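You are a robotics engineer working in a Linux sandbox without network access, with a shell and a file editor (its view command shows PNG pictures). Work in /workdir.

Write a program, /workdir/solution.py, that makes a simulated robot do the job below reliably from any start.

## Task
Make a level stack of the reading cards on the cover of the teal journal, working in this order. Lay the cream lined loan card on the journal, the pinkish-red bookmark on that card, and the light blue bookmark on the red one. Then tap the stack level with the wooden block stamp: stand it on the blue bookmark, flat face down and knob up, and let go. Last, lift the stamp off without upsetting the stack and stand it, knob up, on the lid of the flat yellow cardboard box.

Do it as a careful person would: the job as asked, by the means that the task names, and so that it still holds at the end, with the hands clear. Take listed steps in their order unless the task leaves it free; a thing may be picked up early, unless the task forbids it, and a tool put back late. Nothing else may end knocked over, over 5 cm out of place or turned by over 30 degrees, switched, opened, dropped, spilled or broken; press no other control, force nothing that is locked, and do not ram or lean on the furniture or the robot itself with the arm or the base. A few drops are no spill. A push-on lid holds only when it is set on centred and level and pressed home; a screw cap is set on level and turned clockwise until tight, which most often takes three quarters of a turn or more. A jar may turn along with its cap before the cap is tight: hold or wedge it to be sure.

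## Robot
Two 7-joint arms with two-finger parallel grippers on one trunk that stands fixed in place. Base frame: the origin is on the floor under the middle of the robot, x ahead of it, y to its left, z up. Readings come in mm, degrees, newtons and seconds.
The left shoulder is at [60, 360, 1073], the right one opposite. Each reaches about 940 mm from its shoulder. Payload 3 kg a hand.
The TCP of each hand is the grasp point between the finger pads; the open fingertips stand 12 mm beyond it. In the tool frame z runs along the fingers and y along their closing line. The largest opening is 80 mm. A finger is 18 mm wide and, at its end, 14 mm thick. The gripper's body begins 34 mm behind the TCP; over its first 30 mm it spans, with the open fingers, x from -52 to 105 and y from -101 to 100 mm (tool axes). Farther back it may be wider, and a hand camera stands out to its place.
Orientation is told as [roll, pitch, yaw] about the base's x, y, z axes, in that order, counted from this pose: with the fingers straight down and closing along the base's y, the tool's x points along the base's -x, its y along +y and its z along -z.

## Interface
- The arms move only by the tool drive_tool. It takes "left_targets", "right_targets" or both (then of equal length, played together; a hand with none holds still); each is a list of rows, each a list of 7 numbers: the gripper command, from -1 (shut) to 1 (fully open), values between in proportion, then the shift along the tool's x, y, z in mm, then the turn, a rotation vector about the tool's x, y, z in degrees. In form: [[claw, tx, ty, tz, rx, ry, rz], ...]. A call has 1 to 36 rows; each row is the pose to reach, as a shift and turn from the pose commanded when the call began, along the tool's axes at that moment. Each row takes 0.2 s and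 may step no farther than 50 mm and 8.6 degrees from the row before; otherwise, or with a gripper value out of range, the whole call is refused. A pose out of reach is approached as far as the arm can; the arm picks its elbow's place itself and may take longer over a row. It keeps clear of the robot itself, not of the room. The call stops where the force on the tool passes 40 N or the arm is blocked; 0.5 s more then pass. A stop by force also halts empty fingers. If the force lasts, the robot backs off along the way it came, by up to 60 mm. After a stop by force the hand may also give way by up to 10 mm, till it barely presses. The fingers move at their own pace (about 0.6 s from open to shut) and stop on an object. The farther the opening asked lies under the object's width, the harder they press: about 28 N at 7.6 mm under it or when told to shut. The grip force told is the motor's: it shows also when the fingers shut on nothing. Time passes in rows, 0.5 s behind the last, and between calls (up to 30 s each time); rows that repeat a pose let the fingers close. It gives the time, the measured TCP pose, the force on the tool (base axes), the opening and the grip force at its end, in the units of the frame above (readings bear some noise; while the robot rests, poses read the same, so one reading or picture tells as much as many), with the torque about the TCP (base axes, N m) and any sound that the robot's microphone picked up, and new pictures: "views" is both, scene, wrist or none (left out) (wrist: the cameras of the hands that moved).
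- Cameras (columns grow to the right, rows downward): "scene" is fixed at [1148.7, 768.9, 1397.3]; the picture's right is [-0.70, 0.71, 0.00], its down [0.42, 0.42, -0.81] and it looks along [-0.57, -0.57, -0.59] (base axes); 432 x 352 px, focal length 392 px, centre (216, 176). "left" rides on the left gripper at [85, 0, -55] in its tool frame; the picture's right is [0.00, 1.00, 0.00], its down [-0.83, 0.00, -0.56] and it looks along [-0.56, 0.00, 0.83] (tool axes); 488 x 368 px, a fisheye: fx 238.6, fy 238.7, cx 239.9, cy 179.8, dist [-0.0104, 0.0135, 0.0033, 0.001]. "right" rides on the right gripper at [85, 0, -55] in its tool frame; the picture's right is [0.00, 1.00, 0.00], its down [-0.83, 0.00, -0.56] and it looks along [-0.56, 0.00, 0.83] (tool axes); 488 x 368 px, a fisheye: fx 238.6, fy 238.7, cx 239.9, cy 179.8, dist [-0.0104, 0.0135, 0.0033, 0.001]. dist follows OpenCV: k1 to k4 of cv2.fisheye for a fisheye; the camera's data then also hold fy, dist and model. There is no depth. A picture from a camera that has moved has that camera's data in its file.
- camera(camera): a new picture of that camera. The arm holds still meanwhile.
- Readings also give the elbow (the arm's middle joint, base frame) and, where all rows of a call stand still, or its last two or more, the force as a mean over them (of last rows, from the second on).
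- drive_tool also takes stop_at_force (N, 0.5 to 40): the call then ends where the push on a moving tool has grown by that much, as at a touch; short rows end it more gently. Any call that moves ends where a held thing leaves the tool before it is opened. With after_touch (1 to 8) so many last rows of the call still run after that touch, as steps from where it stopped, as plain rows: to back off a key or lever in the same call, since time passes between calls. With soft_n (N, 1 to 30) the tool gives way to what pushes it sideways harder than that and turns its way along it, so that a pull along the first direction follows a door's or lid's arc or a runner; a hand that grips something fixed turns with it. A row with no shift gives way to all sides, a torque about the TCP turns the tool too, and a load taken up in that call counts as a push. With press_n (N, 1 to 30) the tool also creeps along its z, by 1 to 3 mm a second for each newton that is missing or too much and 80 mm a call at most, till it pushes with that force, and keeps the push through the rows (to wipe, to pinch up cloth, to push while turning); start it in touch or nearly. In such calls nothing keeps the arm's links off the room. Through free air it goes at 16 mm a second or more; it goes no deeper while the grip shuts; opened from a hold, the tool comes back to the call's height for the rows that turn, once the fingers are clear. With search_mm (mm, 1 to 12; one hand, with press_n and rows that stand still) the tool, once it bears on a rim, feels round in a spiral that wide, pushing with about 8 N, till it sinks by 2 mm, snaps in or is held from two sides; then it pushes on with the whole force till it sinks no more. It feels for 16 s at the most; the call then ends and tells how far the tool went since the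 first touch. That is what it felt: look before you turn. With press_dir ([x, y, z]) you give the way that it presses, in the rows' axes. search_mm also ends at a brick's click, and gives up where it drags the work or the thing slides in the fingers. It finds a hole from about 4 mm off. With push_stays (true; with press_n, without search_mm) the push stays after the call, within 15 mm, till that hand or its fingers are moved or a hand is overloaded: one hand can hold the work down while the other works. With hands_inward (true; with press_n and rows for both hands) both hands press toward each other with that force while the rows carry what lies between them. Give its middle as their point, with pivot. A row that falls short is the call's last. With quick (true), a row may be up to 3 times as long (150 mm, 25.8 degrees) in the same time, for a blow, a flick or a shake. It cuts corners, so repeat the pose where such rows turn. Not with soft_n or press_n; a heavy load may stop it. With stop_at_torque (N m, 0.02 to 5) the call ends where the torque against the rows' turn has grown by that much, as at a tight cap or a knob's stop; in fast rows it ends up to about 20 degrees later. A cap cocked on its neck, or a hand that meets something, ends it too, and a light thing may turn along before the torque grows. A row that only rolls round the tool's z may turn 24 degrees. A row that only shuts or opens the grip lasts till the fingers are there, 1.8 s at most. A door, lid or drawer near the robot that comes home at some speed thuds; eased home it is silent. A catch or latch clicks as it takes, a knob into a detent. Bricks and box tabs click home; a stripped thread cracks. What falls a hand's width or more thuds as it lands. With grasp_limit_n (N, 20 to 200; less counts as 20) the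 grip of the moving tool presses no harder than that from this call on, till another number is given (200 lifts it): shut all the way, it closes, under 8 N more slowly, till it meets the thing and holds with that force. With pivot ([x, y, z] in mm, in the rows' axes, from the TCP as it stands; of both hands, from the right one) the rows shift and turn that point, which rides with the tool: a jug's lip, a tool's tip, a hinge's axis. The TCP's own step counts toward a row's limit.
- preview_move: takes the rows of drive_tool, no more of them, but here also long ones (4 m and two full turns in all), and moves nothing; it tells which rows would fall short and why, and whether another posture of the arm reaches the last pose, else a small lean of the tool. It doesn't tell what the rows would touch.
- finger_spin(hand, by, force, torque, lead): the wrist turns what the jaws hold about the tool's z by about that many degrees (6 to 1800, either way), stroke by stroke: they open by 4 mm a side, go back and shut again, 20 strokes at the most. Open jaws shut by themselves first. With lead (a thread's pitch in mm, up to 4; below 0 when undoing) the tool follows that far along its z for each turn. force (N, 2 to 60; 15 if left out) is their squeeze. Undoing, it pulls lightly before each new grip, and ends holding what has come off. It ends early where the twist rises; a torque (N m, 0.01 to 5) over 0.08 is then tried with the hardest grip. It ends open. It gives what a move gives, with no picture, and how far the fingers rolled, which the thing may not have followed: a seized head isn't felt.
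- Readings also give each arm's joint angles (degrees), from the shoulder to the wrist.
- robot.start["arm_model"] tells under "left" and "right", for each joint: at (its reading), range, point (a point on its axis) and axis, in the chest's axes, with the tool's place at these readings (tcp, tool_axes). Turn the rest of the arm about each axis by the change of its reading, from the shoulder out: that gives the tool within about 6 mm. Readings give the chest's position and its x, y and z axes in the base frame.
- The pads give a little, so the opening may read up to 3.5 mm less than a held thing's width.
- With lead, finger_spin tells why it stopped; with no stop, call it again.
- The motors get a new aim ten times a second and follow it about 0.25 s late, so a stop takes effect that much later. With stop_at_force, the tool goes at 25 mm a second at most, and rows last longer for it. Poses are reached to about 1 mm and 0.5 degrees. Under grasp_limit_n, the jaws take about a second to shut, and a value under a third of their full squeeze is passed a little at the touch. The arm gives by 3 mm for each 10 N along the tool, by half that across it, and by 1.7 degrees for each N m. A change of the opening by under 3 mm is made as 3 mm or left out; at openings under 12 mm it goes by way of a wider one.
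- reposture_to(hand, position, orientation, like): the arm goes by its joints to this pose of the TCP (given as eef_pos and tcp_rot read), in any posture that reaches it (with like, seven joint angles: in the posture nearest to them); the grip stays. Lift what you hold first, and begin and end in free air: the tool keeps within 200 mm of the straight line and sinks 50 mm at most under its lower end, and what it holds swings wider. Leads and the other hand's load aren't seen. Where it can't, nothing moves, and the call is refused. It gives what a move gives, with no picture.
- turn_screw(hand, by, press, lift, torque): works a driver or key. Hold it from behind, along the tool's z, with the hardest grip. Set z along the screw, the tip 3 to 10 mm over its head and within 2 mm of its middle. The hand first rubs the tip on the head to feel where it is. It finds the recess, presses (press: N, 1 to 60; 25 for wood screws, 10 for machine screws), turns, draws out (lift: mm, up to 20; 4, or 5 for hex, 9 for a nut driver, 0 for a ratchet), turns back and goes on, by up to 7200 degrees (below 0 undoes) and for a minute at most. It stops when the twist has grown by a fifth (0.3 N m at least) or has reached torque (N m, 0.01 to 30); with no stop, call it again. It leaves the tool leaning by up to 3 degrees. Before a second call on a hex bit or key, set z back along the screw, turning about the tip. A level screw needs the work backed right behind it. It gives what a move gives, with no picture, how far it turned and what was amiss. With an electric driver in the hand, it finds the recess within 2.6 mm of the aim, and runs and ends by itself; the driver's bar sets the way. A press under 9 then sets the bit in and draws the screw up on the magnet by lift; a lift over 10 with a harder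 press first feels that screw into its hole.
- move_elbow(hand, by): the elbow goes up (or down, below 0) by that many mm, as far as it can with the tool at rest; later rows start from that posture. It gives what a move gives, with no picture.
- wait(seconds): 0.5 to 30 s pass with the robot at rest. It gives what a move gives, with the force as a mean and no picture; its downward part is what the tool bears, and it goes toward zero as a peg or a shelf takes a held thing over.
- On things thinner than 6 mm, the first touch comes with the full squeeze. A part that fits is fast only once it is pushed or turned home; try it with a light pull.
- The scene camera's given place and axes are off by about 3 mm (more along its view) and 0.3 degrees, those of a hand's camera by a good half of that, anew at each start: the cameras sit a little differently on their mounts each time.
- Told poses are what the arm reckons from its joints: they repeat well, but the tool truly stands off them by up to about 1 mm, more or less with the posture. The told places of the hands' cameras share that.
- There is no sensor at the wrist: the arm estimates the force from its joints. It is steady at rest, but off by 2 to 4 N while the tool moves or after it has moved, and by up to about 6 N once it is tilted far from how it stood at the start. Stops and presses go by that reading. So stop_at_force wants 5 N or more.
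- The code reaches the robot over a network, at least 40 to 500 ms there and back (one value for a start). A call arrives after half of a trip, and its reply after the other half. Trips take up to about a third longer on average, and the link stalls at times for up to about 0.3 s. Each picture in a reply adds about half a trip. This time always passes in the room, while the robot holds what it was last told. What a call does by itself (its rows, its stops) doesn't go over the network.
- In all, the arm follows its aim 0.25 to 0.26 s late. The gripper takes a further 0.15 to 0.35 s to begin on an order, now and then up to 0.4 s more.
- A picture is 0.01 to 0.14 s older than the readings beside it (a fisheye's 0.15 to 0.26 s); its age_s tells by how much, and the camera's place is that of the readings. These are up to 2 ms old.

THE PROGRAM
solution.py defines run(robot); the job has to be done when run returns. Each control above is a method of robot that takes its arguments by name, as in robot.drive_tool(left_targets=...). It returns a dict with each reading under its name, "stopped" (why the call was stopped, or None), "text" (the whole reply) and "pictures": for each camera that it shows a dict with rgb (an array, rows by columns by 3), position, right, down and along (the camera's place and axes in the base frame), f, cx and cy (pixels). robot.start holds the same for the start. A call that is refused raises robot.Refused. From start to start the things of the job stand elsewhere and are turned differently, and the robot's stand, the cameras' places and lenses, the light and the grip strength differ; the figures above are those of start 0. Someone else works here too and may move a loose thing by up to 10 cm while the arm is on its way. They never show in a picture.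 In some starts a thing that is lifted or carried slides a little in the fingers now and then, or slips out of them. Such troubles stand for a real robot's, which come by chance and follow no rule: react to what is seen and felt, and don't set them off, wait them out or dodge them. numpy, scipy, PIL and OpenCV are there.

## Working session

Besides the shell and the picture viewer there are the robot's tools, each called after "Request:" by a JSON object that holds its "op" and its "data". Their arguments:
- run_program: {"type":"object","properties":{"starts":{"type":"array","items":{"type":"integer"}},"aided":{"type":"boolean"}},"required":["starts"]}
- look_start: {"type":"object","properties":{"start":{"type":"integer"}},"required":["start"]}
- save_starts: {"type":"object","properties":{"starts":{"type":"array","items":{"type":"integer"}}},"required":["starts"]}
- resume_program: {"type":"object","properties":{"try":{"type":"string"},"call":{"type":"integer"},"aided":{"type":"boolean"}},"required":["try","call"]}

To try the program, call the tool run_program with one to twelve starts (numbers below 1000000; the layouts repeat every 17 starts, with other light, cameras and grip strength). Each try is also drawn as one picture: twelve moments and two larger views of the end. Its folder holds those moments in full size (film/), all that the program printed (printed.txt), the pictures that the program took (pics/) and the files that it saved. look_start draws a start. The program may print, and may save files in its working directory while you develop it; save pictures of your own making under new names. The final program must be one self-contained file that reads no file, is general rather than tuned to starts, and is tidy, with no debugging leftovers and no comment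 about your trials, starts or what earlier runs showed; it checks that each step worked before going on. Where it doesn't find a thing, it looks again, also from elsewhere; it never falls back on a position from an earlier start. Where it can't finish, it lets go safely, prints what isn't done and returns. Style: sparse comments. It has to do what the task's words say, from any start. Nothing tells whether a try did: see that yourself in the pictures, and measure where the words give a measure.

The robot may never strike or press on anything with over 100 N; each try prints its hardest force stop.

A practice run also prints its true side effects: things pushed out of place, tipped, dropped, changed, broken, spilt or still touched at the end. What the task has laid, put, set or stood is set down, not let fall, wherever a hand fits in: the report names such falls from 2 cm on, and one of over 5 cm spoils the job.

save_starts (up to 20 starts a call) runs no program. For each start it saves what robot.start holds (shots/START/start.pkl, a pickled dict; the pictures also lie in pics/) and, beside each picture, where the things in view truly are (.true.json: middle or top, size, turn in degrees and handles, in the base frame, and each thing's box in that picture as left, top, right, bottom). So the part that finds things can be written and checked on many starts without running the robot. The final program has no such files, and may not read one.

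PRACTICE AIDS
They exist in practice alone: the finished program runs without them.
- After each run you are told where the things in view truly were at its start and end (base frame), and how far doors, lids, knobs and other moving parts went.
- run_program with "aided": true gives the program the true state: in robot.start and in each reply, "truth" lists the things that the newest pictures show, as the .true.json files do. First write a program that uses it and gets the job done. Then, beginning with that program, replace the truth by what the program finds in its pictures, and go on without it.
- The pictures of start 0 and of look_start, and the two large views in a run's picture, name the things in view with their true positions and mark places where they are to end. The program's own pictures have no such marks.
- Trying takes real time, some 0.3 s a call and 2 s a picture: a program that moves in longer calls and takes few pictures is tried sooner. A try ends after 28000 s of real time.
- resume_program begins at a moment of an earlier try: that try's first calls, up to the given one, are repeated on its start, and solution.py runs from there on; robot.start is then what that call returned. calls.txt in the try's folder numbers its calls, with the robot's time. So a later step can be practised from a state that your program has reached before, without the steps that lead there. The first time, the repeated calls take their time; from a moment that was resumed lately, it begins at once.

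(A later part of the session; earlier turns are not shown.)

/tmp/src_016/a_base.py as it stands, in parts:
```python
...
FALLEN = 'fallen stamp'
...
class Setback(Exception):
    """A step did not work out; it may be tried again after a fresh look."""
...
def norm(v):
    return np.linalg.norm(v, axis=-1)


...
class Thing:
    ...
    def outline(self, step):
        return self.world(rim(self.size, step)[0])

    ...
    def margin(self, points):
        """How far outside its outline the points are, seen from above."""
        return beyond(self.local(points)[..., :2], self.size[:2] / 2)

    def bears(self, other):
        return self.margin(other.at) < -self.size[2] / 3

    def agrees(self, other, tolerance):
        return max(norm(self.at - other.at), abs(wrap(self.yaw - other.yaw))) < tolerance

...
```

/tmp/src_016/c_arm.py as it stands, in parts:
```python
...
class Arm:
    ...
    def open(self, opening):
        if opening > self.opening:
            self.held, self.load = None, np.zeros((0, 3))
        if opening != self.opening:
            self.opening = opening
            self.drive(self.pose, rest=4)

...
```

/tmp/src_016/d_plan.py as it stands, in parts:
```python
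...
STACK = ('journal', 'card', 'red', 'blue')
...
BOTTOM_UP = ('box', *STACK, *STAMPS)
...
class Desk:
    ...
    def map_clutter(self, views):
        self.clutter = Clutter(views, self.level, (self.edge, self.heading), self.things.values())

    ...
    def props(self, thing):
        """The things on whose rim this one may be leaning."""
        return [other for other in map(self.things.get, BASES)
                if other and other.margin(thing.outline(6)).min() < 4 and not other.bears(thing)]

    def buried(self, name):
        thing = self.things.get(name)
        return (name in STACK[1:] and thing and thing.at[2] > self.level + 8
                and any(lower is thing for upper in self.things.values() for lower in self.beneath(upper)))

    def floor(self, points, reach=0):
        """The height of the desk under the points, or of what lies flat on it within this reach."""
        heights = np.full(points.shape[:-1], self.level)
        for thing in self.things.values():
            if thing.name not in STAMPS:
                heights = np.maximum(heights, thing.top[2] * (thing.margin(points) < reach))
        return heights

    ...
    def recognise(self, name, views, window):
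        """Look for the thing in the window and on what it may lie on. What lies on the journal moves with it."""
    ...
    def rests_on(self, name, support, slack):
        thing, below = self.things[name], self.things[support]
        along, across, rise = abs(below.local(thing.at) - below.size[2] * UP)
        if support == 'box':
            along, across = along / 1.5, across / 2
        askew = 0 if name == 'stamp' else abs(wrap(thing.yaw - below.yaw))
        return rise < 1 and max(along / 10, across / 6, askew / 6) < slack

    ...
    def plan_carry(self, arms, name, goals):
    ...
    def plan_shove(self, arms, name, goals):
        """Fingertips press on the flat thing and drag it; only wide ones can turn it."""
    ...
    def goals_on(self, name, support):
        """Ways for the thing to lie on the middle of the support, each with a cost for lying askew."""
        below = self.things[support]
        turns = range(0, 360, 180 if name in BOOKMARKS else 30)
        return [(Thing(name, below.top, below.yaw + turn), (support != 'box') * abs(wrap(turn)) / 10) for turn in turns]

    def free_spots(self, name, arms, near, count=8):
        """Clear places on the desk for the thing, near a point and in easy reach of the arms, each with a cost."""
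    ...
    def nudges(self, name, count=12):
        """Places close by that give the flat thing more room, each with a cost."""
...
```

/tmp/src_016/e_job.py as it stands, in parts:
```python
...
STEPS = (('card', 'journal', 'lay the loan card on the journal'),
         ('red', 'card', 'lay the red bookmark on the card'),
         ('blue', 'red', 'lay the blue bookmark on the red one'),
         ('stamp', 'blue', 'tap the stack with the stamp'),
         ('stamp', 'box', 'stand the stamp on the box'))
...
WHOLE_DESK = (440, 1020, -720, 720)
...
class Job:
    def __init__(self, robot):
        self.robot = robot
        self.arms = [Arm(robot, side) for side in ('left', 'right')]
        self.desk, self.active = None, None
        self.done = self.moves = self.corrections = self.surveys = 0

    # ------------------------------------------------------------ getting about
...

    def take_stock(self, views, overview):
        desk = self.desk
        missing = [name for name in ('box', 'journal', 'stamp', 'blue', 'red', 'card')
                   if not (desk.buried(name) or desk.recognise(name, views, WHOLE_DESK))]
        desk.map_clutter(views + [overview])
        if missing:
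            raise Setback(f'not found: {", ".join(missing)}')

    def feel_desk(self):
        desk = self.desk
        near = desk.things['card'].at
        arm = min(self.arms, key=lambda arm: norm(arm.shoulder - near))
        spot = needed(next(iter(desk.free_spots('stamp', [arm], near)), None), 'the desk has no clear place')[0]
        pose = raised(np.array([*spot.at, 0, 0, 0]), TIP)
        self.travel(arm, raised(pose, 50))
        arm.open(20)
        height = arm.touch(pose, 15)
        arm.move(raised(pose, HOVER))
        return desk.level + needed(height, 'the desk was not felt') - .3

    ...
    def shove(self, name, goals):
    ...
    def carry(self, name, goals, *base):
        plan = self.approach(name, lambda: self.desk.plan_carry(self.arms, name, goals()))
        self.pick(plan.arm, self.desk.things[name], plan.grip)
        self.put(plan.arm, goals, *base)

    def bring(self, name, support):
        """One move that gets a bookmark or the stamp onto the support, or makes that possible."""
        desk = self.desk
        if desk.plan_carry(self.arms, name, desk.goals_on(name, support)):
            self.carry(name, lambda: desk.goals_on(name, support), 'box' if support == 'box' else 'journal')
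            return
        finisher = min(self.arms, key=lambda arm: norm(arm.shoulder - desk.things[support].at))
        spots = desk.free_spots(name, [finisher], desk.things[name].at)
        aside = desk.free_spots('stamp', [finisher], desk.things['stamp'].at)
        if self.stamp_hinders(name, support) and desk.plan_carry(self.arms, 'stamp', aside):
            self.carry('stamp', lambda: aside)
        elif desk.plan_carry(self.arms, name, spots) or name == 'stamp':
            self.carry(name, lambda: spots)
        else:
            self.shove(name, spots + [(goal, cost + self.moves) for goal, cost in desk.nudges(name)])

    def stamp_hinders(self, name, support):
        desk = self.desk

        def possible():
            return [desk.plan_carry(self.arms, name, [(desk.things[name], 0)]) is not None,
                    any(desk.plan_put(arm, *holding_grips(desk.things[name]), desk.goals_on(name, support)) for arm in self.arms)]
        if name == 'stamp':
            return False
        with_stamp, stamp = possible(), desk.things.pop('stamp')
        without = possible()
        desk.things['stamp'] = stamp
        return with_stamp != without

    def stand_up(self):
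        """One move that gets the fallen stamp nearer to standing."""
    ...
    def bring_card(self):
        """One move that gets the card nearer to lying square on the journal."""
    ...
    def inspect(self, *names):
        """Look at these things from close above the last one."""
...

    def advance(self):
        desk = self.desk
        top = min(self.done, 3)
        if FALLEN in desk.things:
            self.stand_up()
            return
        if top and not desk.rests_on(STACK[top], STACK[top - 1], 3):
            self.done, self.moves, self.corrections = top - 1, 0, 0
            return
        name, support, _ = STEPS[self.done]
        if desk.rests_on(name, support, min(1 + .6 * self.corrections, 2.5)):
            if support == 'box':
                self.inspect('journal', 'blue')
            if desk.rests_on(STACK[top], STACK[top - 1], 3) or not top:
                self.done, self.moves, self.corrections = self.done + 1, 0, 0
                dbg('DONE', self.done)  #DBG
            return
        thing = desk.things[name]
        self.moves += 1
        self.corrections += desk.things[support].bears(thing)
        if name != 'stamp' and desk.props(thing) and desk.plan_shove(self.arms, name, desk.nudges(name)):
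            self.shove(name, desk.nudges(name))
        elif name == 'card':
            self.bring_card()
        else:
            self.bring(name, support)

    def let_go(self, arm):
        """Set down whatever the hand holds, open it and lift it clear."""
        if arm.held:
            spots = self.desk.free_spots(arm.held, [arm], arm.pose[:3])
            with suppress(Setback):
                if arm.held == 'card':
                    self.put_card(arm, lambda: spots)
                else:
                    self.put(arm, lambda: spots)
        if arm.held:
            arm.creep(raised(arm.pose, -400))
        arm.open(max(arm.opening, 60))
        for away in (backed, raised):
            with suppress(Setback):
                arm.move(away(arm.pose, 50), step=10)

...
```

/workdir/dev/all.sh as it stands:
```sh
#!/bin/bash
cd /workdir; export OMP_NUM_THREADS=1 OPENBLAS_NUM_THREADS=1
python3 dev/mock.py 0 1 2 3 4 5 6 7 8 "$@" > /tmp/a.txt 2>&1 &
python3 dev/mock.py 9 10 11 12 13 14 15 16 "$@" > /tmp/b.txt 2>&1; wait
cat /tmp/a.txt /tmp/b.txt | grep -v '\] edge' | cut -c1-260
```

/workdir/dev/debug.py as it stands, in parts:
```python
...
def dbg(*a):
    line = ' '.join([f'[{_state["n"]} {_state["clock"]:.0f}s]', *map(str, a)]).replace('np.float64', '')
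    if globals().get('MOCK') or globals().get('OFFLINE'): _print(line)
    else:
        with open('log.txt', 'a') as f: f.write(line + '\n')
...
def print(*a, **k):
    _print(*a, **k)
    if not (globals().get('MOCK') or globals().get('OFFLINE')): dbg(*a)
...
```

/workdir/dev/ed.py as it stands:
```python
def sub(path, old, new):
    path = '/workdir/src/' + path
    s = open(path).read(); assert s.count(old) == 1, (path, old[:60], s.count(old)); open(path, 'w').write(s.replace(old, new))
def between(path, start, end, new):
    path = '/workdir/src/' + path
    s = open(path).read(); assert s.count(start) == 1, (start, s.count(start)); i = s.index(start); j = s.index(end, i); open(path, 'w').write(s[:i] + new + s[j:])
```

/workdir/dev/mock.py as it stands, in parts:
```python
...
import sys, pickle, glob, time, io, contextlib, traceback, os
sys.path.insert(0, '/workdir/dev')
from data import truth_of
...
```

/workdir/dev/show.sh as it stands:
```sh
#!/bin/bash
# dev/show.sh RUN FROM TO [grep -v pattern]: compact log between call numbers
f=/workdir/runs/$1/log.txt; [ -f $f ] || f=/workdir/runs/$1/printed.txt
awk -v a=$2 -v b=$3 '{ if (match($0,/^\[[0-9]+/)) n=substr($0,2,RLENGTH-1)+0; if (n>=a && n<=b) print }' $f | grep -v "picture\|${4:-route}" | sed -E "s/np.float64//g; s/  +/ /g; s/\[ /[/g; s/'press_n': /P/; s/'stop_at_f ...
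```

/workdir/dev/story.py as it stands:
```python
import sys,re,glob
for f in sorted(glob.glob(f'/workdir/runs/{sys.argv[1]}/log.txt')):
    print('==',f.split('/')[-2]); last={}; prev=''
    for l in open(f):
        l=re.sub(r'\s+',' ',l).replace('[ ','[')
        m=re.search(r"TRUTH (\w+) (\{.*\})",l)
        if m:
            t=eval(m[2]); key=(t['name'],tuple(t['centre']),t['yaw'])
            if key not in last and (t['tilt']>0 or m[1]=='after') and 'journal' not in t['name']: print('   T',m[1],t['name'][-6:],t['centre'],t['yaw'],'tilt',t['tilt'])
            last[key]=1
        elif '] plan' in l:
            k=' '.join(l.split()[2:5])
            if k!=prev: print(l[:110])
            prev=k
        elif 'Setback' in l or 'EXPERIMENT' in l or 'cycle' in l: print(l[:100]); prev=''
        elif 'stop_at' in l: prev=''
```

View /workdir/runs/016_start71/film.png

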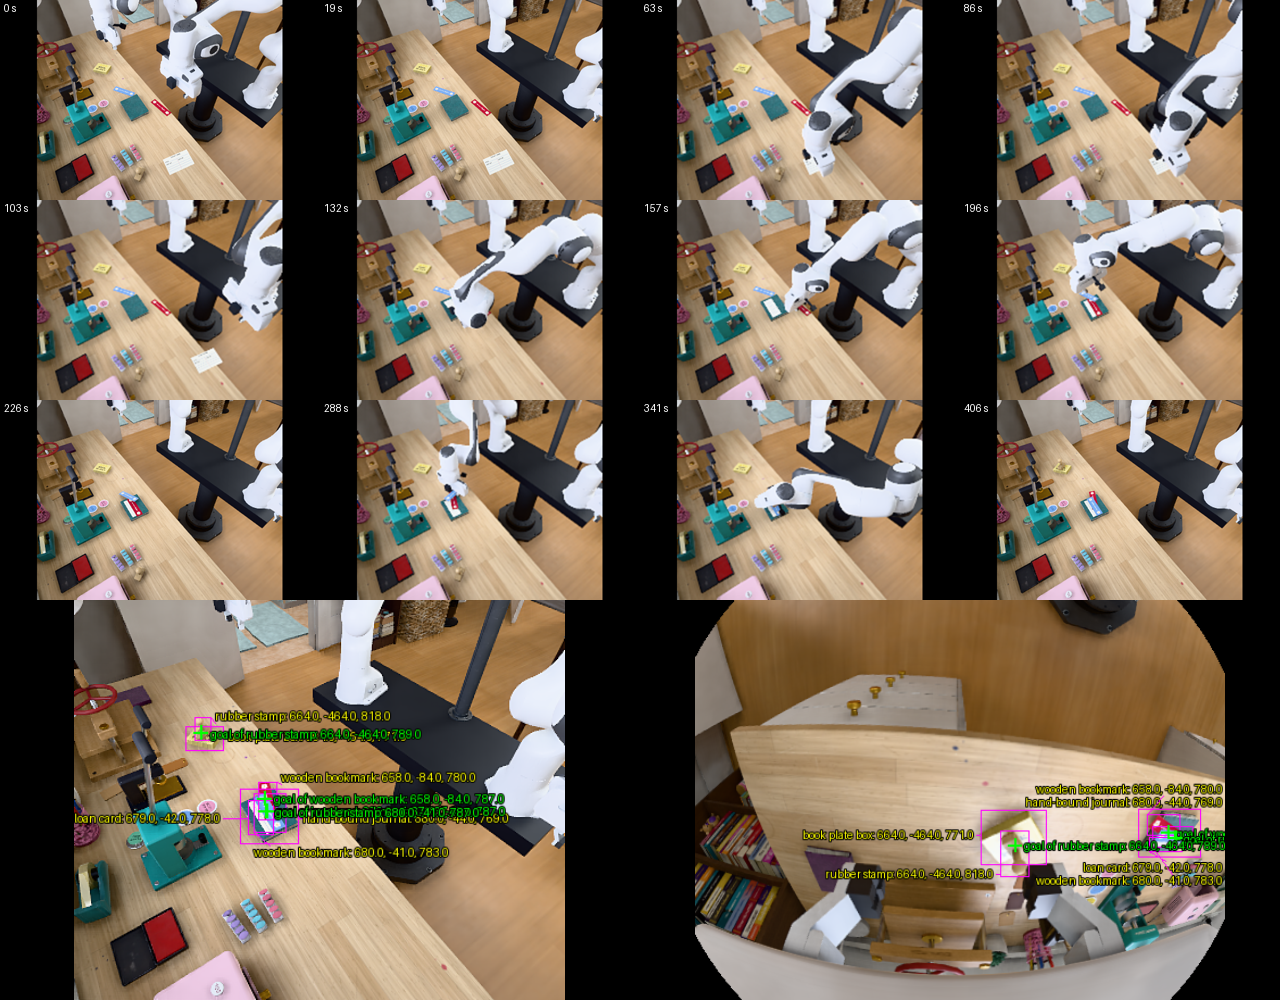

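```bash
cd /workdir && python3 dev/story.py '016_start69'; python3 dev/story.py '016_start61'; python3 dev/story.py '016_start63'; python3 dev/story.py '016_start70'; for s in 66 69 70; do grep -n "passed\|over 40\|40 N" runs/016_start$s/log.txt | cut -c1-330; done
```

```text
== 016_start69
[26 50s] plan card left 1.1 [0. 0. 13. 270. 0. 0.] 80 [642. 498. 760.] -18 
[37 83s] plan card left 1.2 [0. 0. 13. 90. 0. 0.] 80 [642. 498. 760.] -18 
[48 114s] plan card left 1.5 [-25. 0. 13. 90. 0. 0.] 20 [577. 503. 760.] -20 
[78 194s] plan red left 1.8 [0. 0. 12. 0. 0. 0.] 52 [597. 61. 779.] -66 
[96 226s] plan red left 1.1 [0. 0. 12. 0. 0. 0.] 52 [597. 61. 779.] -66 
[113 253s] plan blue left 2.3 [0. 0. 12. 180. 0. 0.] 52 [596. 61. 782.] 114 
[130 284s] plan stamp left 4.0 [0. 0. 60. 300. 30. 0.] 60 [596. 61. 785.] 294 
[147 318s] plan stamp right 14.1 [0. 0. 60. 150. 40. 0.] 60 [736. -439. 782.] 183 
[160 358s] Setback: the stamp slipped from the fingers 
[187 403s] plan fallen stamp right 14.1 [24. 0. 17. 0. 0. 0.] 42 [693. -130. 760.] 188 
[195 457s] Setback: the fallen stamp slipped from the fingers 
[221 496s] plan fallen stamp right 12.3 [24. 0. 15. 145. 0. 0.] 42 [659. -187. 760.] 176 
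[239 572s] plan fallen stamp left 8.8 [26. 0. 17. 0. -38. 0.] 42 [637. -188. 780.] 386 
[261 638s] plan stamp right 15.0 [0. 0. 60. 30. 40. 0.] 60 [736. -439. 782.] 304 
[280 704s] Setback: the stamp slipped from the fingers 
[308 753s] plan fallen stamp right 18.1 [21. 1. 17. 145. -12. 0.] 42 [693. -130. 760.] 176 
[327 832s] plan fallen stamp right 3.3 [26. 0. 18. 0. -38. 0.] 42 [671. -132. 780.] 173 
[345 882s] plan stamp right 9.5 [0. 0. 60. 270. 40. 0.] 60 [736. -439. 782.] 424 
== 016_start61
[26 45s] plan card left 1.0 [0. 0. 13. 270. 0. 0.] 80 [591. 530. 760.] -22 
[39 85s] plan card left 1.5 [-25. 0. 13. 270. 0. 0.] 20 [525. 528. 760.] -24 
[50 108s] plan card left 1.3 [-25. 0. 13. 270. 0. 0.] 20 [525. 527. 760.] -24 
[78 171s] plan red left 2.3 [0. 0. 12. 180. 0. 0.] 52 [618. 177. 779.] -122 
[85 183s] Setback: the fingers met something beside the red 
[112 219s] plan red left 8.2 [0. 0. 12. 0. 0. 0.] 52 [618. 177. 779.] 58 
[131 274s] plan blue right 9.5 [0. 0. 12. 0. 0. 0.] 52 [618. 181. 782.] 58 
[152 313s] plan stamp left 8.4 [0. 0. 60. 315. 15. 0.] 60 [617. 177. 785.] 58 
[171 350s] plan stamp right 8.1 [0. 0. 60. 300. 0. 0.] 60 [664. -331. 782.] 414 
== 016_start63
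[26 45s] plan card left 1.3 [0. 0. 13. 270. 0. 0.] 80 [643. 269. 760.] -4 
[37 74s] plan card left 1.2 [0. 0. 13. 90. 0. 0.] 80 [644. 308. 760.] 10 
[49 105s] plan card left 0.5 [0. 0. 13. 180. 0. 0.] 20 [577. 260. 760.] -11 
[61 130s] plan card left 0.1 [0. 0. 13. 180. 0. 0.] 20 [590. 476. 760.] -11 
[91 205s] plan card left 0.3 [0. 0. 13. 90. 0. 0.] 80 [693. 104. 777.] 163 
[101 221s] plan card left 0.2 [0. 0. 13. 90. 0. 0.] 80 [697. 107. 777.] 163 
[111 237s] plan red left 2.9 [0. 0. 12. 180. 0. 0.] 52 [696. 104. 778.] 152 
[130 270s] plan blue right 11.3 [-40. 0. 12. 0. 0. 0.] 52 [691. 101. 781.] 332 
[150 306s] plan stamp left 9.2 [0. 0. 60. 270. 30. 0.] 60 [693. 102. 784.] 332 
[169 347s] plan stamp left 6.2 [0. 0. 60. 255. 30. 0.] 60 [588. -341. 782.] 52 
== 016_start70
[26 46s] plan card left 1.2 [0. 0. 13. 270. 0. 0.] 80 [603. 290. 760.] 18 
[37 79s] plan card left 0.6 [0. 0. 13. 270. 0. 0.] 80 [610. 210. 760.] 4 
[47 98s] plan card left 1.8 [25. 0. 13. 180. 0. 0.] 20 [537. 287. 760.] 27 
[77 176s] plan card left 0.0 [0. 0. 13. 270. 0. 0.] 80 [585. 38. 778.] 102 
[86 190s] plan card left 0.2 [0. 0. 13. 270. 0. 0.] 80 [586. 38. 778.] 102 
[96 205s] plan red left 7.0 [23. -0. 14. 180. 15. 0.] 52 [580. 35. 779.] 94 
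[106 225s] Setback: the red slipped from the fingers 
[133 262s] plan red right 8.9 [0. 0. 12. 0. 0. 0.] 52 [579. 35. 779.] 94 
[151 320s] plan blue right 2.5 [0. 0. 12. 0. 0. 0.] 52 [582. 35. 782.] 94 
[168 349s] plan stamp right 3.2 [0. 0. 60. 15. 30. 0.] 60 [584. 34. 785.] 93 
[184 378s] plan stamp right 3.9 [0. 0. 60. 15. 0. 0.] 60 [707. -485. 782.] 352 
40:[25 51s] l 21 {'stop_at_force': 5} [547.4 542.  772.6   0.   -0.    0. ] gap 20.2 F [ 2  1 -2] q [-16  28  -4 132   5  20 -24] stopped in row 14 (left hand): the force on the tool passed its limit at 40 N (the readings are from after the
66:[34 80s] l 22 {'press_n': 7, 'stop_at_force': 20} [731.1 491.9 773.5  31.4   0.3   0.1] gap 80.0 F [ 0 -2  0] q [-4 48 -8 93  9 39 15] stopped in row 2 (left hand): the force on the tool passed its limit at 40 N (the readings are from after the 
89:[44 96s] l 17 {'press_n': 7, 'stop_at_force': 20} [616.2 209.7 773.5 -74.9   0.2   0. ] gap 79.8 F [2 2 2] q [  0  35  14 120 -18  27 -48] stopped in row 10 (left hand): the force on the tool passed its limit at 40 N (the readings are from after the
```

```bash
cd /workdir && dev/show.sh 016_start66 22 27; echo; dev/show.sh 016_start69 30 36; echo; dev/show.sh 016_start69 80 97 | grep -v "flat journal"; echo;  dev/show.sh 016_start61 78 87
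```

```text
[22] l 11 [546.8 542.4 824.6 0 -0 0 ] gap 79.9 F [1 -1 -2] q [-16 21 -5 133 4 26 -23] 
[23] l 5 [546.7 542.4 824.6 0 -0 0 ] gap 20.2 F [0 -1 -2] q [-16 21 -5 133 4 26 -23] 
[24] l 7 {S6} [547.2 542.3 790.3 0 -0 0 ] gap 20.2 F [0 0 -3] q [-16 26 -4 132 5 22 -24] 
[25] l 21 {S5} [547.4 542 772.6 0 -0 0 ] gap 20.2 F [2 1 -2] q [-16 28 -4 132 5 20 -24] stopped in row 14 (left hand): the force on the tool passed its limit at 40 N (the
[26] l 3 [547.1 542.2 844.7 0 0.1 0 ] gap 20.2 F [2 -2 -3] q [-15 18 -5 134 3 29 -23] 
[26] edge 0.6400220394230183 (array([548.57392366, -1.30183696, 760.3 ]), (6.5))
[26] flat box 0.69 0.96 [841.5 -378.5 760.3] 122.7 
[26] flat box 0.56 0.39 [838 -395.5 760.3] 31.6 
[26] flat box 0.44 0.13 [807.6 -351.6 760.3] 35.5 
[26] flat journal 0.89 0.93 [646.2 193 760.3] -0.4 
[26] flat journal 0.55 0.45 [626.7 212.2 760.3] 89.6 
[26] flat journal 0.51 0.22 [892.1 101.1 760.3] 96.7 
[26] stamp 0.51 [744 368 820.3 0 0 86 ]
[26] flat blue 0.82 0.96 [647.6 -228.3 760.3] 149.8 
[26] flat red 0.88 1 [581.9 51.1 760.3] 116.4 
[26] flat red 0.52 0.48 [969 -634 760.3] 5.7 
[26] flat red 0.52 0.48 [926 -690.2 760.3] 100.4 
[26] flat card 0.85 0.89 [655.4 464.2 760.3] 75.4 
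[26] flat card 0.45 0.21 [655.8 459.9 760.3] 31.2 
[26] flat card 0.42 0.2 [655.5 465 760.3] 123.8 
[26] edge grips [((4.7), (369.0), 20), ((5.0), (329.0), 20), ((5.1), (329.0), 6), ((6.4), (369.0), 20)] [30 53 51 83 -94 57 -176]
[26] plan card left 0.9 [0 0 13 270 0 0] 80 [592 376 760] 20
[27] l 7 [655.9 464.1 842.9 -14.8 -0 0 ] gap 20.2 F [2 0 -1] q [-10 28 0 115 0 36 -25] 

[30] l 1 [730.4 491.6 828.5 31.2 -0.2 0 ] gap 80 F [1 -1 0] q [-3 42 -9 95 9 44 15] 
[31] l 10 {S6} [730.6 491.7 779.5 31.7 0.3 0.3] gap 80 F [1 -1 1] q [-3 47 -9 94 9 40 15] 
[32] l 9 {S5} [730.7 491.7 773.4 31.4 0.1 -0.1] gap 80 F [1 -1 0] q [-4 48 -8 93 10 39 15] T8
[33] l 3 {P7} [731.1 491.7 773.2 31.4 0.2 -0 ] gap 80 F [-2 -2 8] q [-4 48 -8 93 10 39 15] 
[34] l 22 {P7, S20} [731.1 491.9 773.5 31.4 0.3 0.1] gap 80 F [0 -2 0] q [-4 48 -8 93 9 39 15] stopped in row 2 (left hand): the force on the tool passed its limit at 40 
[35] l 2 [731.1 492 787.9 31.4 0.3 0.1] gap 80 F [0 0 0] q [-4 46 -8 94 9 40 15] 
[36] l 5 [730.7 491.2 844.2 31.4 0.3 0.1] gap 80 F [1 0 -1] q [-3 40 -9 95 8 45 16] 

[80] l 5 [594.9 -93.2 842.6 -0.9 -0 0 ] gap 52 F [0 0 0] q [41 43 -1 90 1 47 39] 
[81] flat red 0.89 1 [596.5 -92.3 760.5] -0.4 
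[81] flat red 0.77 1 [596.5 -92.3 760.5] -0.4 
[81] flat red 0.45 0.69 [521.4 -91.8 760.5] -0.3 
[82] l 1 [597.3 -92.3 827.6 -0.3 -0 0 ] gap 52 F [1 -2 0] q [41 44 -1 89 1 46 39] 
[83] l 10 {S6} [595.6 -91.9 778.5 -0.3 -0 0 ] gap 52 F [2 1 0] q [41 50 -1 88 1 42 39] 
[84] l 9 {S5} [596.8 -92.6 772.7 -0.3 -0 0 ] gap 52 F [0 0 0] q [41 50 -1 88 1 42 39] T8
[85] l 1 [596.9 -92.7 772.6 -0.3 -0 0 ] gap 52 F [0 0 -1] q [41 50 -1 88 1 42 39] 
[86] l 5 [596.9 -92.7 772.7 -0.4 -0 0 ] gap 34.8 F [0 0 -1] q [41 50 -1 88 1 42 39] 
[87] l 4 [595.8 -92.1 797.8 -0.4 -0 0 ] gap 34.8 F [2 0 -2] q [41 47 -1 89 1 44 39] 
[88] l 15 [597.6 60 810.3 -66.2 -0.1 -0.1] gap 34.8 F [1 -1 0] q [18 34 11 112 -11 35 -30] 
[89] flat red 0.57 0 [621.3 6.4 798.3] 112.8 
[89] flat red 0.44 0 [609.6 32.6 798.3] 30 
[90] l 1 [598.6 62 807.4 -66.6 -0 -0.1] gap 34.8 F [1 -1 0] q [18 35 11 112 -11 34 -30] 
[91] l 3 {S6} [596.4 61.5 796.4 -66.7 -0.1 -0.1] gap 34.8 F [1 0 0] q [18 36 11 112 -12 33 -30] 
[92] l 8 {S5} [597.4 60.9 791.1 -66.6 -0.1 -0.1] gap 34.8 F [0 0 2] q [18 37 11 111 -12 33 -30] T6
[93] l 1 [597.4 61 791.1 -66.6 -0.1 -0.1] gap 34.8 F [0 0 2] q [18 37 11 111 -12 33 -30] 
[94] l 5 [597.3 61 791.2 -66.6 0.3 0.2] gap 51.8 F [1 0 2] q [18 37 11 112 -12 32 -30] 
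[95] l 8 [597 61.5 861.5 -66.6 0.3 0.2] gap 51.8 F [2 -1 -1] q [16 28 13 113 -10 39 -31] 
[96] flat red 0.6 0.43 [595.8 60.6 778.8] -67.3 
[96] flat red 0.85 1 [618.1 7.3 778.8] 112.6 
[96] plan red left 1.1 [0 0 12 0 0 0] 52 [597 61 779] -66
[97] l 5 [618 7 860.4 -67.1 -0.3 0.3] gap 51.8 F [1 0 0] q [21 35 13 102 -11 45 -28] 

[78] flat journal 0.93 1 [613.9 170.4 760.4] 58.5 
[78] flat journal 0.81 1 [613.9 170.4 760.4] 58.5 
[78] flat journal 0.47 0.55 [620.4 144.1 760.4] 148.7 
[78] flat card 0.91 1 [617.7 176.7 777.9] -122.1 
[78] flat card 0.81 1 [617.6 176.6 777.9] 57.9 
[78] flat card 0.54 0.62 [610.5 213.3 777.9] 147.8 
[78] flat card 0.48 0.72 [582.3 168.3 777.9] 148 
[78] DONE 1
[78] plan red left 2.3 [0 0 12 180 0 0] 52 [618 177 779] -122
[79] l 11 [725.6 -33.5 841.1 -31.9 -0.2 0.1] gap 80 F [0 0 0] q [25 59 9 62 -9 60 2] 
[80] l 5 [725.5 -33.4 841.1 -31.9 -0.2 0.1] gap 52 F [0 0 0] q [25 59 9 62 -9 60 2] 
[81] flat red 1.01 1 [724.2 -32 760.4] 148.3 
[81] flat red 0.89 1 [724.3 -32 760.4] 148.3 
[82] l 1 [724.1 -32.8 828 -31.9 -0.1 0.1] gap 52 F [0 0 -1] q [25 60 9 62 -9 59 3] 
[83] l 10 {S6} [724.3 -31.8 778.5 -31.4 -0.2 0.1] gap 52 F [1 0 0] q [25 65 9 60 -10 56 3] 
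[84] l 9 {S5} [724.1 -32.1 775.3 -31.4 0.2 0.1] gap 52 F [2 1 1] q [25 65 9 61 -10 55 3] T6
[85] l 6 {S5} [723.9 -31.7 775.3 -31.6 0.4 0.3] gap 52 F [1 1 1] q [25 65 8 61 -10 55 3] T4
[85] Setback: the fingers met something beside the red
[86] l 5 [723.9 -31.6 775.6 -31.6 0.3 -0.2] gap 60 F [1 0 0] q [25 65 9 61 -9 55 3] 
[87] l 5 [723.9 -31.1 825 -31.6 0.3 -0.3] gap 60 F [1 -2 0] q [25 59 9 64 -9 58 3] 
```

```bash
cd /workdir && cat > /tmp/e2.py <<'EOF'
import sys; sys.path.insert(0, '/workdir/dev')
from ed import *
sub('a_base.py', '''    def agrees(self, other, tolerance):''', '''    def overlaps(self, other):
        return self.margin(np.vstack([other.outline(6), other.at])).min() < 0

    def agrees(self, other, tolerance):''')
between('d_plan.py', '    def buried(self, name):', '    def floor(self', '''    def riders(self, name):
        """The things that lie across this one on the journal, the topmost first."""
        thing, *later = map(self.things.get, BOTTOM_UP[BOTTOM_UP.index(name):])
        if thing is None or thing.at[2] < self.level + 8:
            return []
        return [other for other in later[::-1] if other and thing.overlaps(other)]

    def buried(self, name):
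        return any(self.things[name].bears(rider) for rider in self.riders(name))

''')
between('e_job.py', '    def take_stock(self', '    def feel_desk', '''    def take_stock(self, views, overview):
        desk = self.desk
        unseen = [name for name in ('box', 'journal', 'stamp', 'blue', 'red', 'card')
                  if not (desk.buried(name) or desk.recognise(name, views, WHOLE_DESK))]
        desk.map_clutter(views + [overview])
        not_due = set(STACK[self.done + 2:]) & set(desk.things)
        missing = [name for name in unseen if name not in not_due and not desk.riders(name)]
        if missing:
            raise Setback(f'not found: {", ".join(missing)}')

''')
between('e_job.py', '    def bring(self, name, support):', '    def stamp_hinders', '''    def set_aside(self, name, *finishers):
        desk = self.desk
        spots = desk.free_spots(name, finishers, desk.things[name].at)
        if name == 'stamp' or desk.plan_carry(self.arms, name, spots):
            self.carry(name, lambda: spots)
        else:
            self.shove(name, spots + [(goal, cost + self.moves) for goal, cost in desk.nudges(name)])

    def bring(self, name, support):
        """One move that gets a bookmark or the stamp onto the support, or makes that possible."""
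        desk = self.desk
        if desk.plan_carry(self.arms, name, desk.goals_on(name, support)):
            self.carry(name, lambda: desk.goals_on(name, support), 'box' if support == 'box' else 'journal')
            return
        finisher = min(self.arms, key=lambda arm: norm(arm.shoulder - desk.things[support].at))
        aside = desk.free_spots('stamp', [finisher], desk.things['stamp'].at)
        stamp_first = self.stamp_hinders(name, support) and desk.plan_carry(self.arms, 'stamp', aside)
        self.set_aside('stamp' if stamp_first else name, finisher)

''')
between('e_job.py', '    def advance(self):', '    def let_go(self', '''    def holds(self, step, allowance=0.):
        name, support, _ = STEPS[step]
        return self.desk.rests_on(name, support, min(1 + .6 * self.corrections[step], 2.2) + allowance)

    def advance(self):
        desk, height = self.desk, min(self.done, 3)
        if FALLEN in desk.things:
            self.stand_up()
        elif height and not self.holds(height - 1, .8):
            self.done, self.moves = height - 1, 0
        elif self.holds(self.done):
            self.done, self.moves = self.done + 1, 0
            dbg('DONE', self.done)  #DBG
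        else:
            self.make_move(*STEPS[self.done][:2])
            if height and not desk.riders(STACK[height]):
                self.inspect('journal', STACK[height])

    def make_move(self, name, support):
        desk = self.desk
        thing = (desk.riders(name) + [desk.things[name]])[0]
        self.moves += 1
        self.corrections[self.done] += thing.name == name and desk.things[support].bears(thing)
        if thing.name != 'stamp' and desk.props(thing) and desk.plan_shove(self.arms, thing.name, desk.nudges(thing.name)):
            self.shove(thing.name, desk.nudges(thing.name))
        elif thing.name != name:
            self.set_aside(thing.name)
        elif name == 'card':
            self.bring_card()
        else:
            self.bring(name, support)

''')
sub('e_job.py', '''        self.done = self.moves = self.corrections = self.surveys = 0
''', '''        self.done = self.moves = self.surveys = 0
        self.corrections = [0] * len(STEPS)
''')
EOF
python3 /tmp/e2.py; export OMP_NUM_THREADS=1; timeout 200 python3 dev/mock.py 0 2>&1 | tail -12 | cut -c1-250; cat dev/drags.py; cat dev/exp.sh; cat dev/debug.py; cat dev/exp_drop.py
```

```text
[0 0s] edge 0.6394026057245448 (array([566.46439232,   0.67943501, 760.        ]), (6.0))
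0 calls 147 pics 30 sim 254s cpu 15s margin 13 | caL1 caL1 reL2 blL9 stL18 stL6 | ['lay [0.] [674. 190. 777.] -47']
import re,glob,sys,numpy as np
for f in sorted(sum((glob.glob(f'/workdir/runs/{p}/{n}.txt') for p in sys.argv[1:] for n in ('printed','log')),[])):
    prev=None
    for l in open(f):
        m=re.match(r"\[(\d+) \d+s\] ([lr]) (\d+) (\{.*?\})? ?\[(.*?)\] gap ([\d.]+) F \[(.*?)\] q \[(.*?)\] ?(.*)",l)
        if not m: continue
        p=np.array(m[5].split(),float)
        if m[4] and 'press' in m[4] and int(m[3])>3:
            d=p-prev; n=int(m[3])
            print(f.split('/')[-2][-7:],m[1],m[4][-3:-1],'gap',round(float(m[6])),'rows',n,'from',prev[:4].round(1),'d',d[:4].round(1),'F',m[7],'F0',F0,re.findall(r'at (\d+) N',m[9]))
        prev,F0=p,m[7]
#!/bin/bash
# dev/exp.sh LAYOUT FILE: solution.py = src + debug + arm model + experiment (for resume_program)
cd /workdir
python3 - "$1" > /tmp/model.py <<'P'
import pickle,sys,json,numpy as np
s=pickle.load(open(f'/workdir/shots/{sys.argv[1]}/start.pkl','rb'))
print('\nfalse=False\nMODEL =',json.dumps({k:s[k] for k in('arm_model','chest position','chest axes')},default=lambda o:o.tolist()))
P
cat src/*.py dev/debug.py /tmp/model.py "$2" > solution.py; python3 -m py_compile solution.py; rm -rf __pycache__


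import pickle as _pickle, time as _time
np.set_printoptions(suppress=True, linewidth=200)
_state = {'clock': 0, 'n': 0, 'pics': [], 'surveys': 0}
def dbg(*a):
    line = ' '.join([f'[{_state["n"]} {_state["clock"]:.0f}s]', *map(str, a)]).replace('np.float64', '')
    if globals().get('MOCK') or globals().get('OFFLINE'): _print(line)
    else:
        with open('log.txt', 'a') as f: f.write(line + '\n')
_print = print
def print(*a, **k):
    _print(*a, **k)
    if not (globals().get('MOCK') or globals().get('OFFLINE')): dbg(*a)
def dbg_drive(arm, part, options, reply):
    _state['clock'] = reply['clock']; _state['n'] += 1
    o = {k: v for k, v in options.items() if k != 'press_dir'}
    dbg(arm.side[0], len(part), o or '', arm.pose.round(1), 'gap', arm.gap, 'F', np.round(reply[arm.side + '_ft_force']).astype(int), 'q', arm.joints.round().astype(int), (reply['stopped'] or '')[:110])
    text = reply.get('text', '')
    for line in text.splitlines():
        if 'sound' in line.lower() or 'heard' in line.lower(): dbg('   TEXT', line[:200])
def dbg_picture(arm, picture):
    _state['n'] += 1
    dbg('picture', arm.side)
    _state['pics'].append(dict(n=_state['n'], picture=dict(picture), pose=arm.pose, gap=arm.gap, held=arm.held, load=arm.load))
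    if not globals().get('MOCK'): _pickle.dump(_state['pics'][-1], open(f'look{_state["n"]:03d}.pkl', 'wb'))
def dbg_survey(views, overview):
    _state['n'] += 1; _state['surveys'] += 1
    if not globals().get('MOCK'): _pickle.dump([dict(v.picture) for v in views + [overview]], open(f'views{_state["surveys"]}.pkl', 'wb'))

def run(robot):
    global STEPS
    job = Job(robot)
    def truth(tag):
        r = robot.camera(camera='scene')
        for t in r['truth']:
            if any(k in t['name'] for k in ('bookmark', 'stamp', 'journal', 'plate box')): dbg('TRUTH', tag, {k: v for k, v in t.items() if k not in ('box', 'boxes', 'size', 'handles')})
    rng = np.random.default_rng(int(np.asarray(robot.start['pictures']['left']['rgb']).sum()) % 100000)
    job.survey()
    desk = job.desk
    for cycle in range(3):
        name = 'stamp' if cycle == 1 else 'red'
        try:
            if name == 'red':
                j = desk.things['journal']
                for _ in range(200):
                    p, n = rim(j.size, 10); i = rng.integers(len(p)); yaw = rng.uniform(0, 360)
                    goal = Thing(name, j.world(p[i] + n[i] * rng.uniform(0, 35)) + 18 * UP, yaw)
                    o = goal.outline(8) - 17 * UP
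                    if desk.props(goal) and desk.room(o, name, 'journal').min() > 15 and desk.inside(o).min() > 10 and desk.clutter.distance(o).min() > 15 and desk.plan_carry(job.arms, name, [(goal, 0)]): break
                plan = job.approach(name, lambda: desk.plan_carry(job.arms, name, [(goal, 0)]))
                arm = plan.arm
                job.pick(arm, desk.things[name], plan.grip)
                job.travel(arm, raised(arm.unwound(goal.place(arm.grip)), CARRY))
                arm.open(50)
                STEPS = (('red', 'journal', 'x'),)
            else:
                plan = job.approach(name, lambda: desk.plan_carry(job.arms, name, [(desk.things[name], 0)]))
                arm = plan.arm
                job.pick(arm, desk.things[name], plan.grip)
                spots = desk.free_spots('stamp', [arm], desk.things['stamp'].at, 20)
                job.put(arm, lambda: spots)
                st = desk.things['stamp']
                grips = np.array([(0, 0, 60, 90, 0, 0), (0, 0, 60, 270, 0, 0.)])
                g = grips[desk.rate_grips(arm, st, grips, 60)[0].argmin()]
                job.travel(arm, backed(arm.unwound(st.place(g)), HOVER))
                job.pick(arm, st, g)
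                arm.move(raised(arm.pose, -22) + (0, 0, 0, 0, 0, 0) + np.array([0, 0, 10, 0, 20, 0]), raised(arm.pose, -22) + np.array([0, 0, 0, 0, 45, 0]), step=5, turn=4)
                arm.open(50)
                arm.move(arm.pose, rest=5)
                STEPS = (('stamp', 'box', 'x'),)
        except Setback as e:
            print('EXPERIMENT', e); job.recover(); job.survey(); continue
        truth('dropped')
        job.done = job.moves = job.corrections = 0
        lost, setbacks = True, 0
        for _ in range(6):
            try:
                if lost:
                    job.recover()
                    if setbacks > 1: break
                    job.survey(); lost = False
                if job.done or name == 'stamp' and FALLEN not in desk.things: break
                job.advance(); truth('after')
            except (Setback, robot.Refused) as e:
                print('Setback', e); lost = True; setbacks += 1
        print('cycle', cycle, name, 'done', job.done, FALLEN in desk.things)
        if lost: return
```

```bash
cd /workdir && cat > dev/drags2.py <<'EOF'
import re,glob,sys,numpy as np, collections
C=collections.Counter(); S=collections.Counter()
for f in sorted(sum((glob.glob(f'/workdir/runs/{p}/log.txt') for p in sys.argv[1:]),[])):
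    prev=None
    for l in open(f):
        m=re.match(r"\[(\d+) \d+s\] ([lr]) (\d+) (\{.*?\})? ?\[(.*?)\] gap ([\d.]+) F \[(.*?)\] q \[(.*?)\] ?(.*)",l)
        if not m: continue
        p=np.array(m[5].split(),float); hard=re.findall(r'limit at (\d+)',m[9])
        kind='free' if not m[4] else 'drag' if 'press' in m[4] and int(m[3])>3 else 'press' if 'press' in m[4] else 'creep'
        key=(kind, round(float(m[6]))>70 if kind=='drag' else '', abs(p[4])>8 if kind=='drag' else '')
        C[key]+=1
        if hard or kind=='drag' and m[9]:
            S[key]+=1; d=p-prev
            print(f.split('/')[-2],m[1],kind,'gap',round(float(m[6])),'rows',m[3],'from',prev[:5].round(0),'d',d[:4].round(1),'F0',F0,hard,m[9][11:18], '' if hard else m[9][40:80])
        prev,F0=p,m[7]
for k in C: print(k,C[k],S[k])
EOF
python3 dev/drags2.py '012*' '013*' '014*' '015*' '016*' | sed -E 's/  +/ /g; s/\.([] ])/\1/g; s/np.//g'
```

```text
012_start38 33 drag gap 80 rows 18 from [674 530 772 66 0] d [-32.4 27.9 -0.1 9.5] F0 8 -6 8 [] row 10 on the tool changed by as much as was a
012_start42 44 free gap 80 rows 7 from [611 324 773 -67 0] d [-0.2 0.4 0.1 0 ] F0 1 0 7 ['40'] row 2 ( 
012_start43 44 drag gap 20 rows 15 from [657 408 774 -7 0] d [-35.9 42 0 0.5] F0 -2 0 8 ['40'] row 15 
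012_start49 43 drag gap 20 rows 21 from [ 600 380 773 -161 0] d [-0.1 -0.1 0.2 0 ] F0 -3 -2 7 ['40'] row 2 ( 
013_start43 43 drag gap 80 rows 13 from [650 391 774 -87 -0] d [ 0.4 0.3 0.2 -0.2] F0 -1 1 8 ['40'] row 2 ( 
013_start46 31 press gap 80 rows 3 from [708 427 774 20 0] d [-0.1 -0.2 0 0 ] F0 0 1 0 ['40'] row 3 ( 
013_start47 102 drag gap 80 rows 5 from [527 614 773 97 -0] d [0.1 0 0.1 0 ] F0 1 1 7 ['40'] row 3 ( 
013_start47 512 free gap 80 rows 2 from [526 611 773 -83 -0] d [ 0.2 -0.4 0.1 -0.1] F0 1 2 9 ['52'] row 1 ( 
013_start47 594 drag gap 80 rows 5 from [527 612 773 -82 -0] d [ 0 -0.4 0.1 -0.9] F0 -1 3 8 ['43'] row 5 ( 
013_start50 72 drag gap 80 rows 17 from [654 245 791 -24 0] d [ 1 -1.2 0 -6.1] F0 -3 0 12 ['63'] row 5 ( 
013_start50 81 drag gap 80 rows 13 from [654 244 791 -28 0] d [ 1.9 -2.2 0.2 -30.3] F0 -4 -1 12 ['40'] row 13 
013_start51 42 drag gap 80 rows 21 from [690 459 774 59 0] d [-0.1 0.2 0.2 0.1] F0 1 0 6 ['54'] row 2 ( 
014_start11 70 drag gap 20 rows 19 from [626 369 782 48 -0] d [14.6 25.3 1.2 -0.2] F0 -1 0 2 [] row 8 ( on the tool changed by as much as was as
014_start7 174 drag gap 20 rows 17 from [631 36 782 -36 0] d [ 59.2 -13.9 -9.9 4.3] F0 0 -1 6 [] row 16 on the tool changed by as much as was a
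015_start67 35 free gap 80 rows 2 from [ 674 404 773 -123 0] d [-0.4 -0.2 0.2 0 ] F0 -1 0 10 ['40'] row 2 ( 
015_start67 47 drag gap 20 rows 12 from [647 448 774 -8 0] d [-0.1 0.5 -0.1 0.1] F0 1 0 4 ['40'] row 2 ( 
016_start63 34 drag gap 80 rows 21 from [707 425 773 20 0] d [-0.2 -2.1 0 1.4] F0 -1 1 7 [] row 2 ( on the tool changed by as much as was as
016_start66 25 creep gap 20 rows 21 from [547 542 790 0 -0] d [ 0.2 -0.3 -17.7 0 ] F0 0 0 -3 ['40'] row 14 
016_start69 34 drag gap 80 rows 22 from [731 492 773 31 0] d [0 0.2 0.3 0 ] F0 -2 -2 8 ['40'] row 2 ( 
016_start70 44 drag gap 80 rows 17 from [622 211 774 -55 -0] d [ -6 -0.9 0 -19.8] F0 1 3 7 ['40'] row 10 
('free', '', '') 6519 3
('creep', '', '') 1447 1
('press', '', '') 220 1
('drag', True, False_) 114 10
('drag', False, False_) 161 5
('drag', True, True_) 6 0
```

```bash
cd /workdir; dev/all.sh -s 5 2>&1 | cut -c1-200 | head -22;  grep -l "Not done\|CRASH" dev/mock/*.txt
```

```text
0 calls 238 pics 57 sim 401s cpu 23s margin 13 | caL1 caL1 reL2 blL9 blL11 stL17 stL6 faL8 UPR0 stL5 | ['lay [0.] [673. 189. 777.] -47']
1 calls 270 pics 63 sim 475s cpu 34s margin 13 | caL1 caL1 reL2 blL2 stL4 faL14 faL4 faL2 UPR0 faL7 UPR0 stL2 stR14 | ['lay [0.] [599.  62. 777.] -65']
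2 calls 372 pics 93 sim 626s cpu 43s margin 12 | caL1 caL1 reR2 blR2 stR3 faL15 faL3 UPR0 faL7 UPR0 faL11 faL2 UPR0 stL2 stR7 faR12 faR2 UPR0 stR2 | ['lay [2.5] [585.  37. 777.] -78']
3 calls 135 pics 28 sim 249s cpu 11s margin 18 | caL1 reL2 blL4 stL14 stR6 | ['lay [0.] [678. -43. 777.] -98']
4 calls 306 pics 75 sim 525s cpu 33s margin 11 | caL6 caL1 reL14 reL10 blL9 stL2 stR8 faR18 faR4 UPR0 stR2 faR14 UPR0 stR2 | ['lay [0.] [645. 172. 777.] -93']
5 calls 336 pics 80 sim 592s cpu 43s margin 16 | caL1 caL1 caL14 caL0 caL1 reL2 blL3 stL3 faL18 faL5 UPR0 stL2 faL6 UPR0 stL3 stR16 | ['lay [0.] [577. 188. 777.] -85']
6 calls 188 pics 43 sim 334s cpu 20s margin 14 | caL1 caL1 caL4 reL3 blL3 stL10 stR10 | ['lay [0.] [785.  87. 777.] 2']
7 calls 375 pics 101 sim 623s cpu 35s margin 0 | caL1 caL1 reL2 blL5 stL3 faL8 UPR0 stL2 faL6 UPR0 stL2 stR9 faR7 UPR0 stR3 faR10 UPR0 stR6 | ['lay [0.] [634. 193. 777.] -97'] Setback: the right arm h
8 calls 212 pics 48 sim 372s cpu 23s margin 20 | caL1 caL1 reL2 blL7 stL2 faL15 faL2 UPR0 stL2 stR9 | ['lay [0.2] [660. 180. 777.] 4']
9 calls 288 pics 72 sim 479s cpu 28s margin 21 | caL1 caL2 reL4 blL8 blR9 stL8 stR6 faR5 UPR0 faR12 faR2 UPR0 stR2 | ['lay [0.] [691. -30. 777.] -116']
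10 calls 289 pics 72 sim 488s cpu 28s margin 16 | caL1 caL1 reL2 reL10 reL2 blR9 blL9 stL2 stR8 faR5 UPR0 stR2 | ['lay [0.] [616. 172. 777.] -121']
11 calls 299 pics 75 sim 509s cpu 33s margin 7 | caL1 caL0 reL2 blL3 blL7 stL2 faL16 faL3 UPR0 faL16 faL4 UPR0 stL2 stL7 | ['lay [0.4] [646. 249. 777.] 16']
12 calls 251 pics 66 sim 423s cpu 23s margin 1 | caL1 caL1 reR3 blR5 blL10 stL4 stL6 faR9 UPR0 stR6 | ['lay [0.3] [695. 105. 777.] -17'] Setback: the right arm has no way to go
13 calls 140 pics 30 sim 245s cpu 17s margin 17 | caL1 caL1 reL2 blL8 stL1 stL4 | ['lay [0.] [616. 194. 777.] -82']
14 calls 214 pics 50 sim 349s cpu 23s margin 17 | caL3 caL1 caL0 reL7 blL16 stL3 faL16 faL4 UPR0 stL2 stL4 | ['lay [3.] [653. 281. 777.] -103']
15 calls 193 pics 42 sim 376s cpu 15s margin 14 | caL1 caL0 reL2 blL7 blL10 stL2 stR17 | ['lay [0.3] [648. 195. 777.] 0']
16 calls 510 pics 131 sim 843s cpu 57s margin 6 | caL2 caL2 caL0 reL3 blL3 stL11 faR15 faR3 UPR0 stR5 faL14 faL2 UPR0 stL2 faL18 faL4 UPR0 stL2 stL7 faL27 faL3 UPR0 stL6 faR7 UPR0 faL7 UPR0 stL6 | ['l
```

```bash
cd /workdir && grep -B12 -A22 "no way to go" dev/mock/12.txt | grep -v picture | sed -E 's/  +/ /g; s/F \[0 0 0\]//' | cut -c1-150 | head -42
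```

```text
[193 308s] route 1 [[420.0, -570.0, 1060.0, 0.0], [520.0, -341.0, 944.0, -43.0], [620.0, -112.0, 827.0, -87.0]] 3.4 105.0
[194 313s] r 21 [ 620.2 -112.4 827. -86.8 -45. 0. ] gap 80.0  q [-29 46 47 118 30 27 67] 
[195 315s] r 5 [ 620.2 -112.4 827. -86.8 -45. 0. ] gap 42.0  q [-29 46 47 118 30 27 67] 
[197 316s] r 1 [ 617.5 -101.3 816.4 -87.6 -45. -0. ] gap 42.0  q [-27 47 47 118 31 24 67] 
[198 319s] r 11 {'stop_at_force': 6} [615.8 -62.4 777.5 -87.6 -45. 0. ] gap 42.0  q [-21 54 45 114 30 20 68] 
[199 321s] r 5 [615.8 -62.4 777.5 -87.6 -45. 0. ] gap 24.4  q [-21 54 45 114 30 20 68] 
[200 322s] r 4 [615.8 -62.4 802.5 -87.6 -45. 0. ] gap 24.4  q [-22 50 46 115 30 21 69] 
[201 327s] r 22 [615.1 -62.2 822.5 -12.6 -0. 0. ] gap 24.4  q [ 5 37 24 108 -23 39 56] 
[0 0s] plan UP right 0
stop_at_force
[202 332s] r 22 [614.4 -62.1 842.5 62.4 45. 0. ] gap 24.4  q [ -6 45 19 111 -88 -24 36] 
Setback: the right arm has no way to go
[203 334s] r 21 {'stop_at_force': 6} [614.4 -62.1 822.7 62.4 45. 0. ] gap 24.4  q [ -5 48 18 112 -80 -24 26] touch
[204 335s] r 20 {'stop_at_force': 6} [614.4 -62.1 822.7 62.4 45. 0. ] gap 24.4  q [ -5 48 18 112 -80 -24 26] touch
[205 337s] r 5 [614.4 -62.1 822.7 62.4 45. 0. ] gap 60.0  q [ -5 47 18 112 -81 -24 28] 
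[206 338s] r 5 [598.1 -93.4 858. 62.4 45. 0. ] gap 60.0  q [ -9 40 18 117 -87 -26 33] 
[207 340s] r 6 [598.1 -93.4 908. 62.4 45. 0. ] gap 60.0  q [ -6 34 15 114 -100 -29 51] 
[207 340s] route 600 [[598.0, -93.0, 908.0, 62.0], [474.0, 17.0, 959.0, 62.0], [470.0, -93.0, 1010.0, 62.0]] 17.2 175.0
[208 343s] r 12 [ 470. -93.4 1010. 62.4 45. 0. ] gap 60.0  q [-15 4 26 140 -98 -32 57] 
[208 343s] right reposture [ 450. -93.4 1010. 0. -0. 0. ] [ 34. -8. -0. 138. -0. 50. 34.] like [ 34. -8. -0. 138. -0. 50. 34.] None
[208 343s] route 1 [[450.0, -93.0, 1010.0, 0.0], [435.0, -332.0, 1035.0, 0.0], [420.0, -570.0, 1060.0, 0.0]] 2.4 184.0
[209 351s] r 17 [ 420. -570. 1060. 0. -0. 0.] gap 60.0  q [ 9 -28 -37 143 -18 61 -15] 
[209 351s] right reposture [ 420. -570. 1060. 0. -0. 0.] [-30. -22. -0. 143. -0. 59. -30.] like [-30. -22. -0. 143. -0. 59. -30.] None
[210 358s] l 10 [ 520. 200. 1090. 0. -0. 0.] gap 80.0  q [-27 -16 44 128 12 64 10] 
[212 360s] l 6 [ 690. 140. 1050. 0. -0. 0.] gap 80.0  q [-19 29 47 91 -22 69 32] 
[214 362s] l 6 [ 690. 340. 1050. 0. -0. 0.] gap 80.0  q [-39 21 46 101 -16 65 12] 
[216 364s] l 6 [ 640. 540. 1050. 0. -0. 0.] gap 80.0  q [-56 15 42 107 -11 62 -10] 
[218 366s] l 6 [ 420. 570. 1060. 0. -0. 0.] gap 80.0  q [-65 -26 32 143 16 60 -43] 
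[219 366s] left reposture [ 420. 570. 1060. 0. -0. 0.] [-30. -22. 0. 143. 0. 59. -30.] like [-30. -22. 0. 143. 0. 59. -30.] None
```

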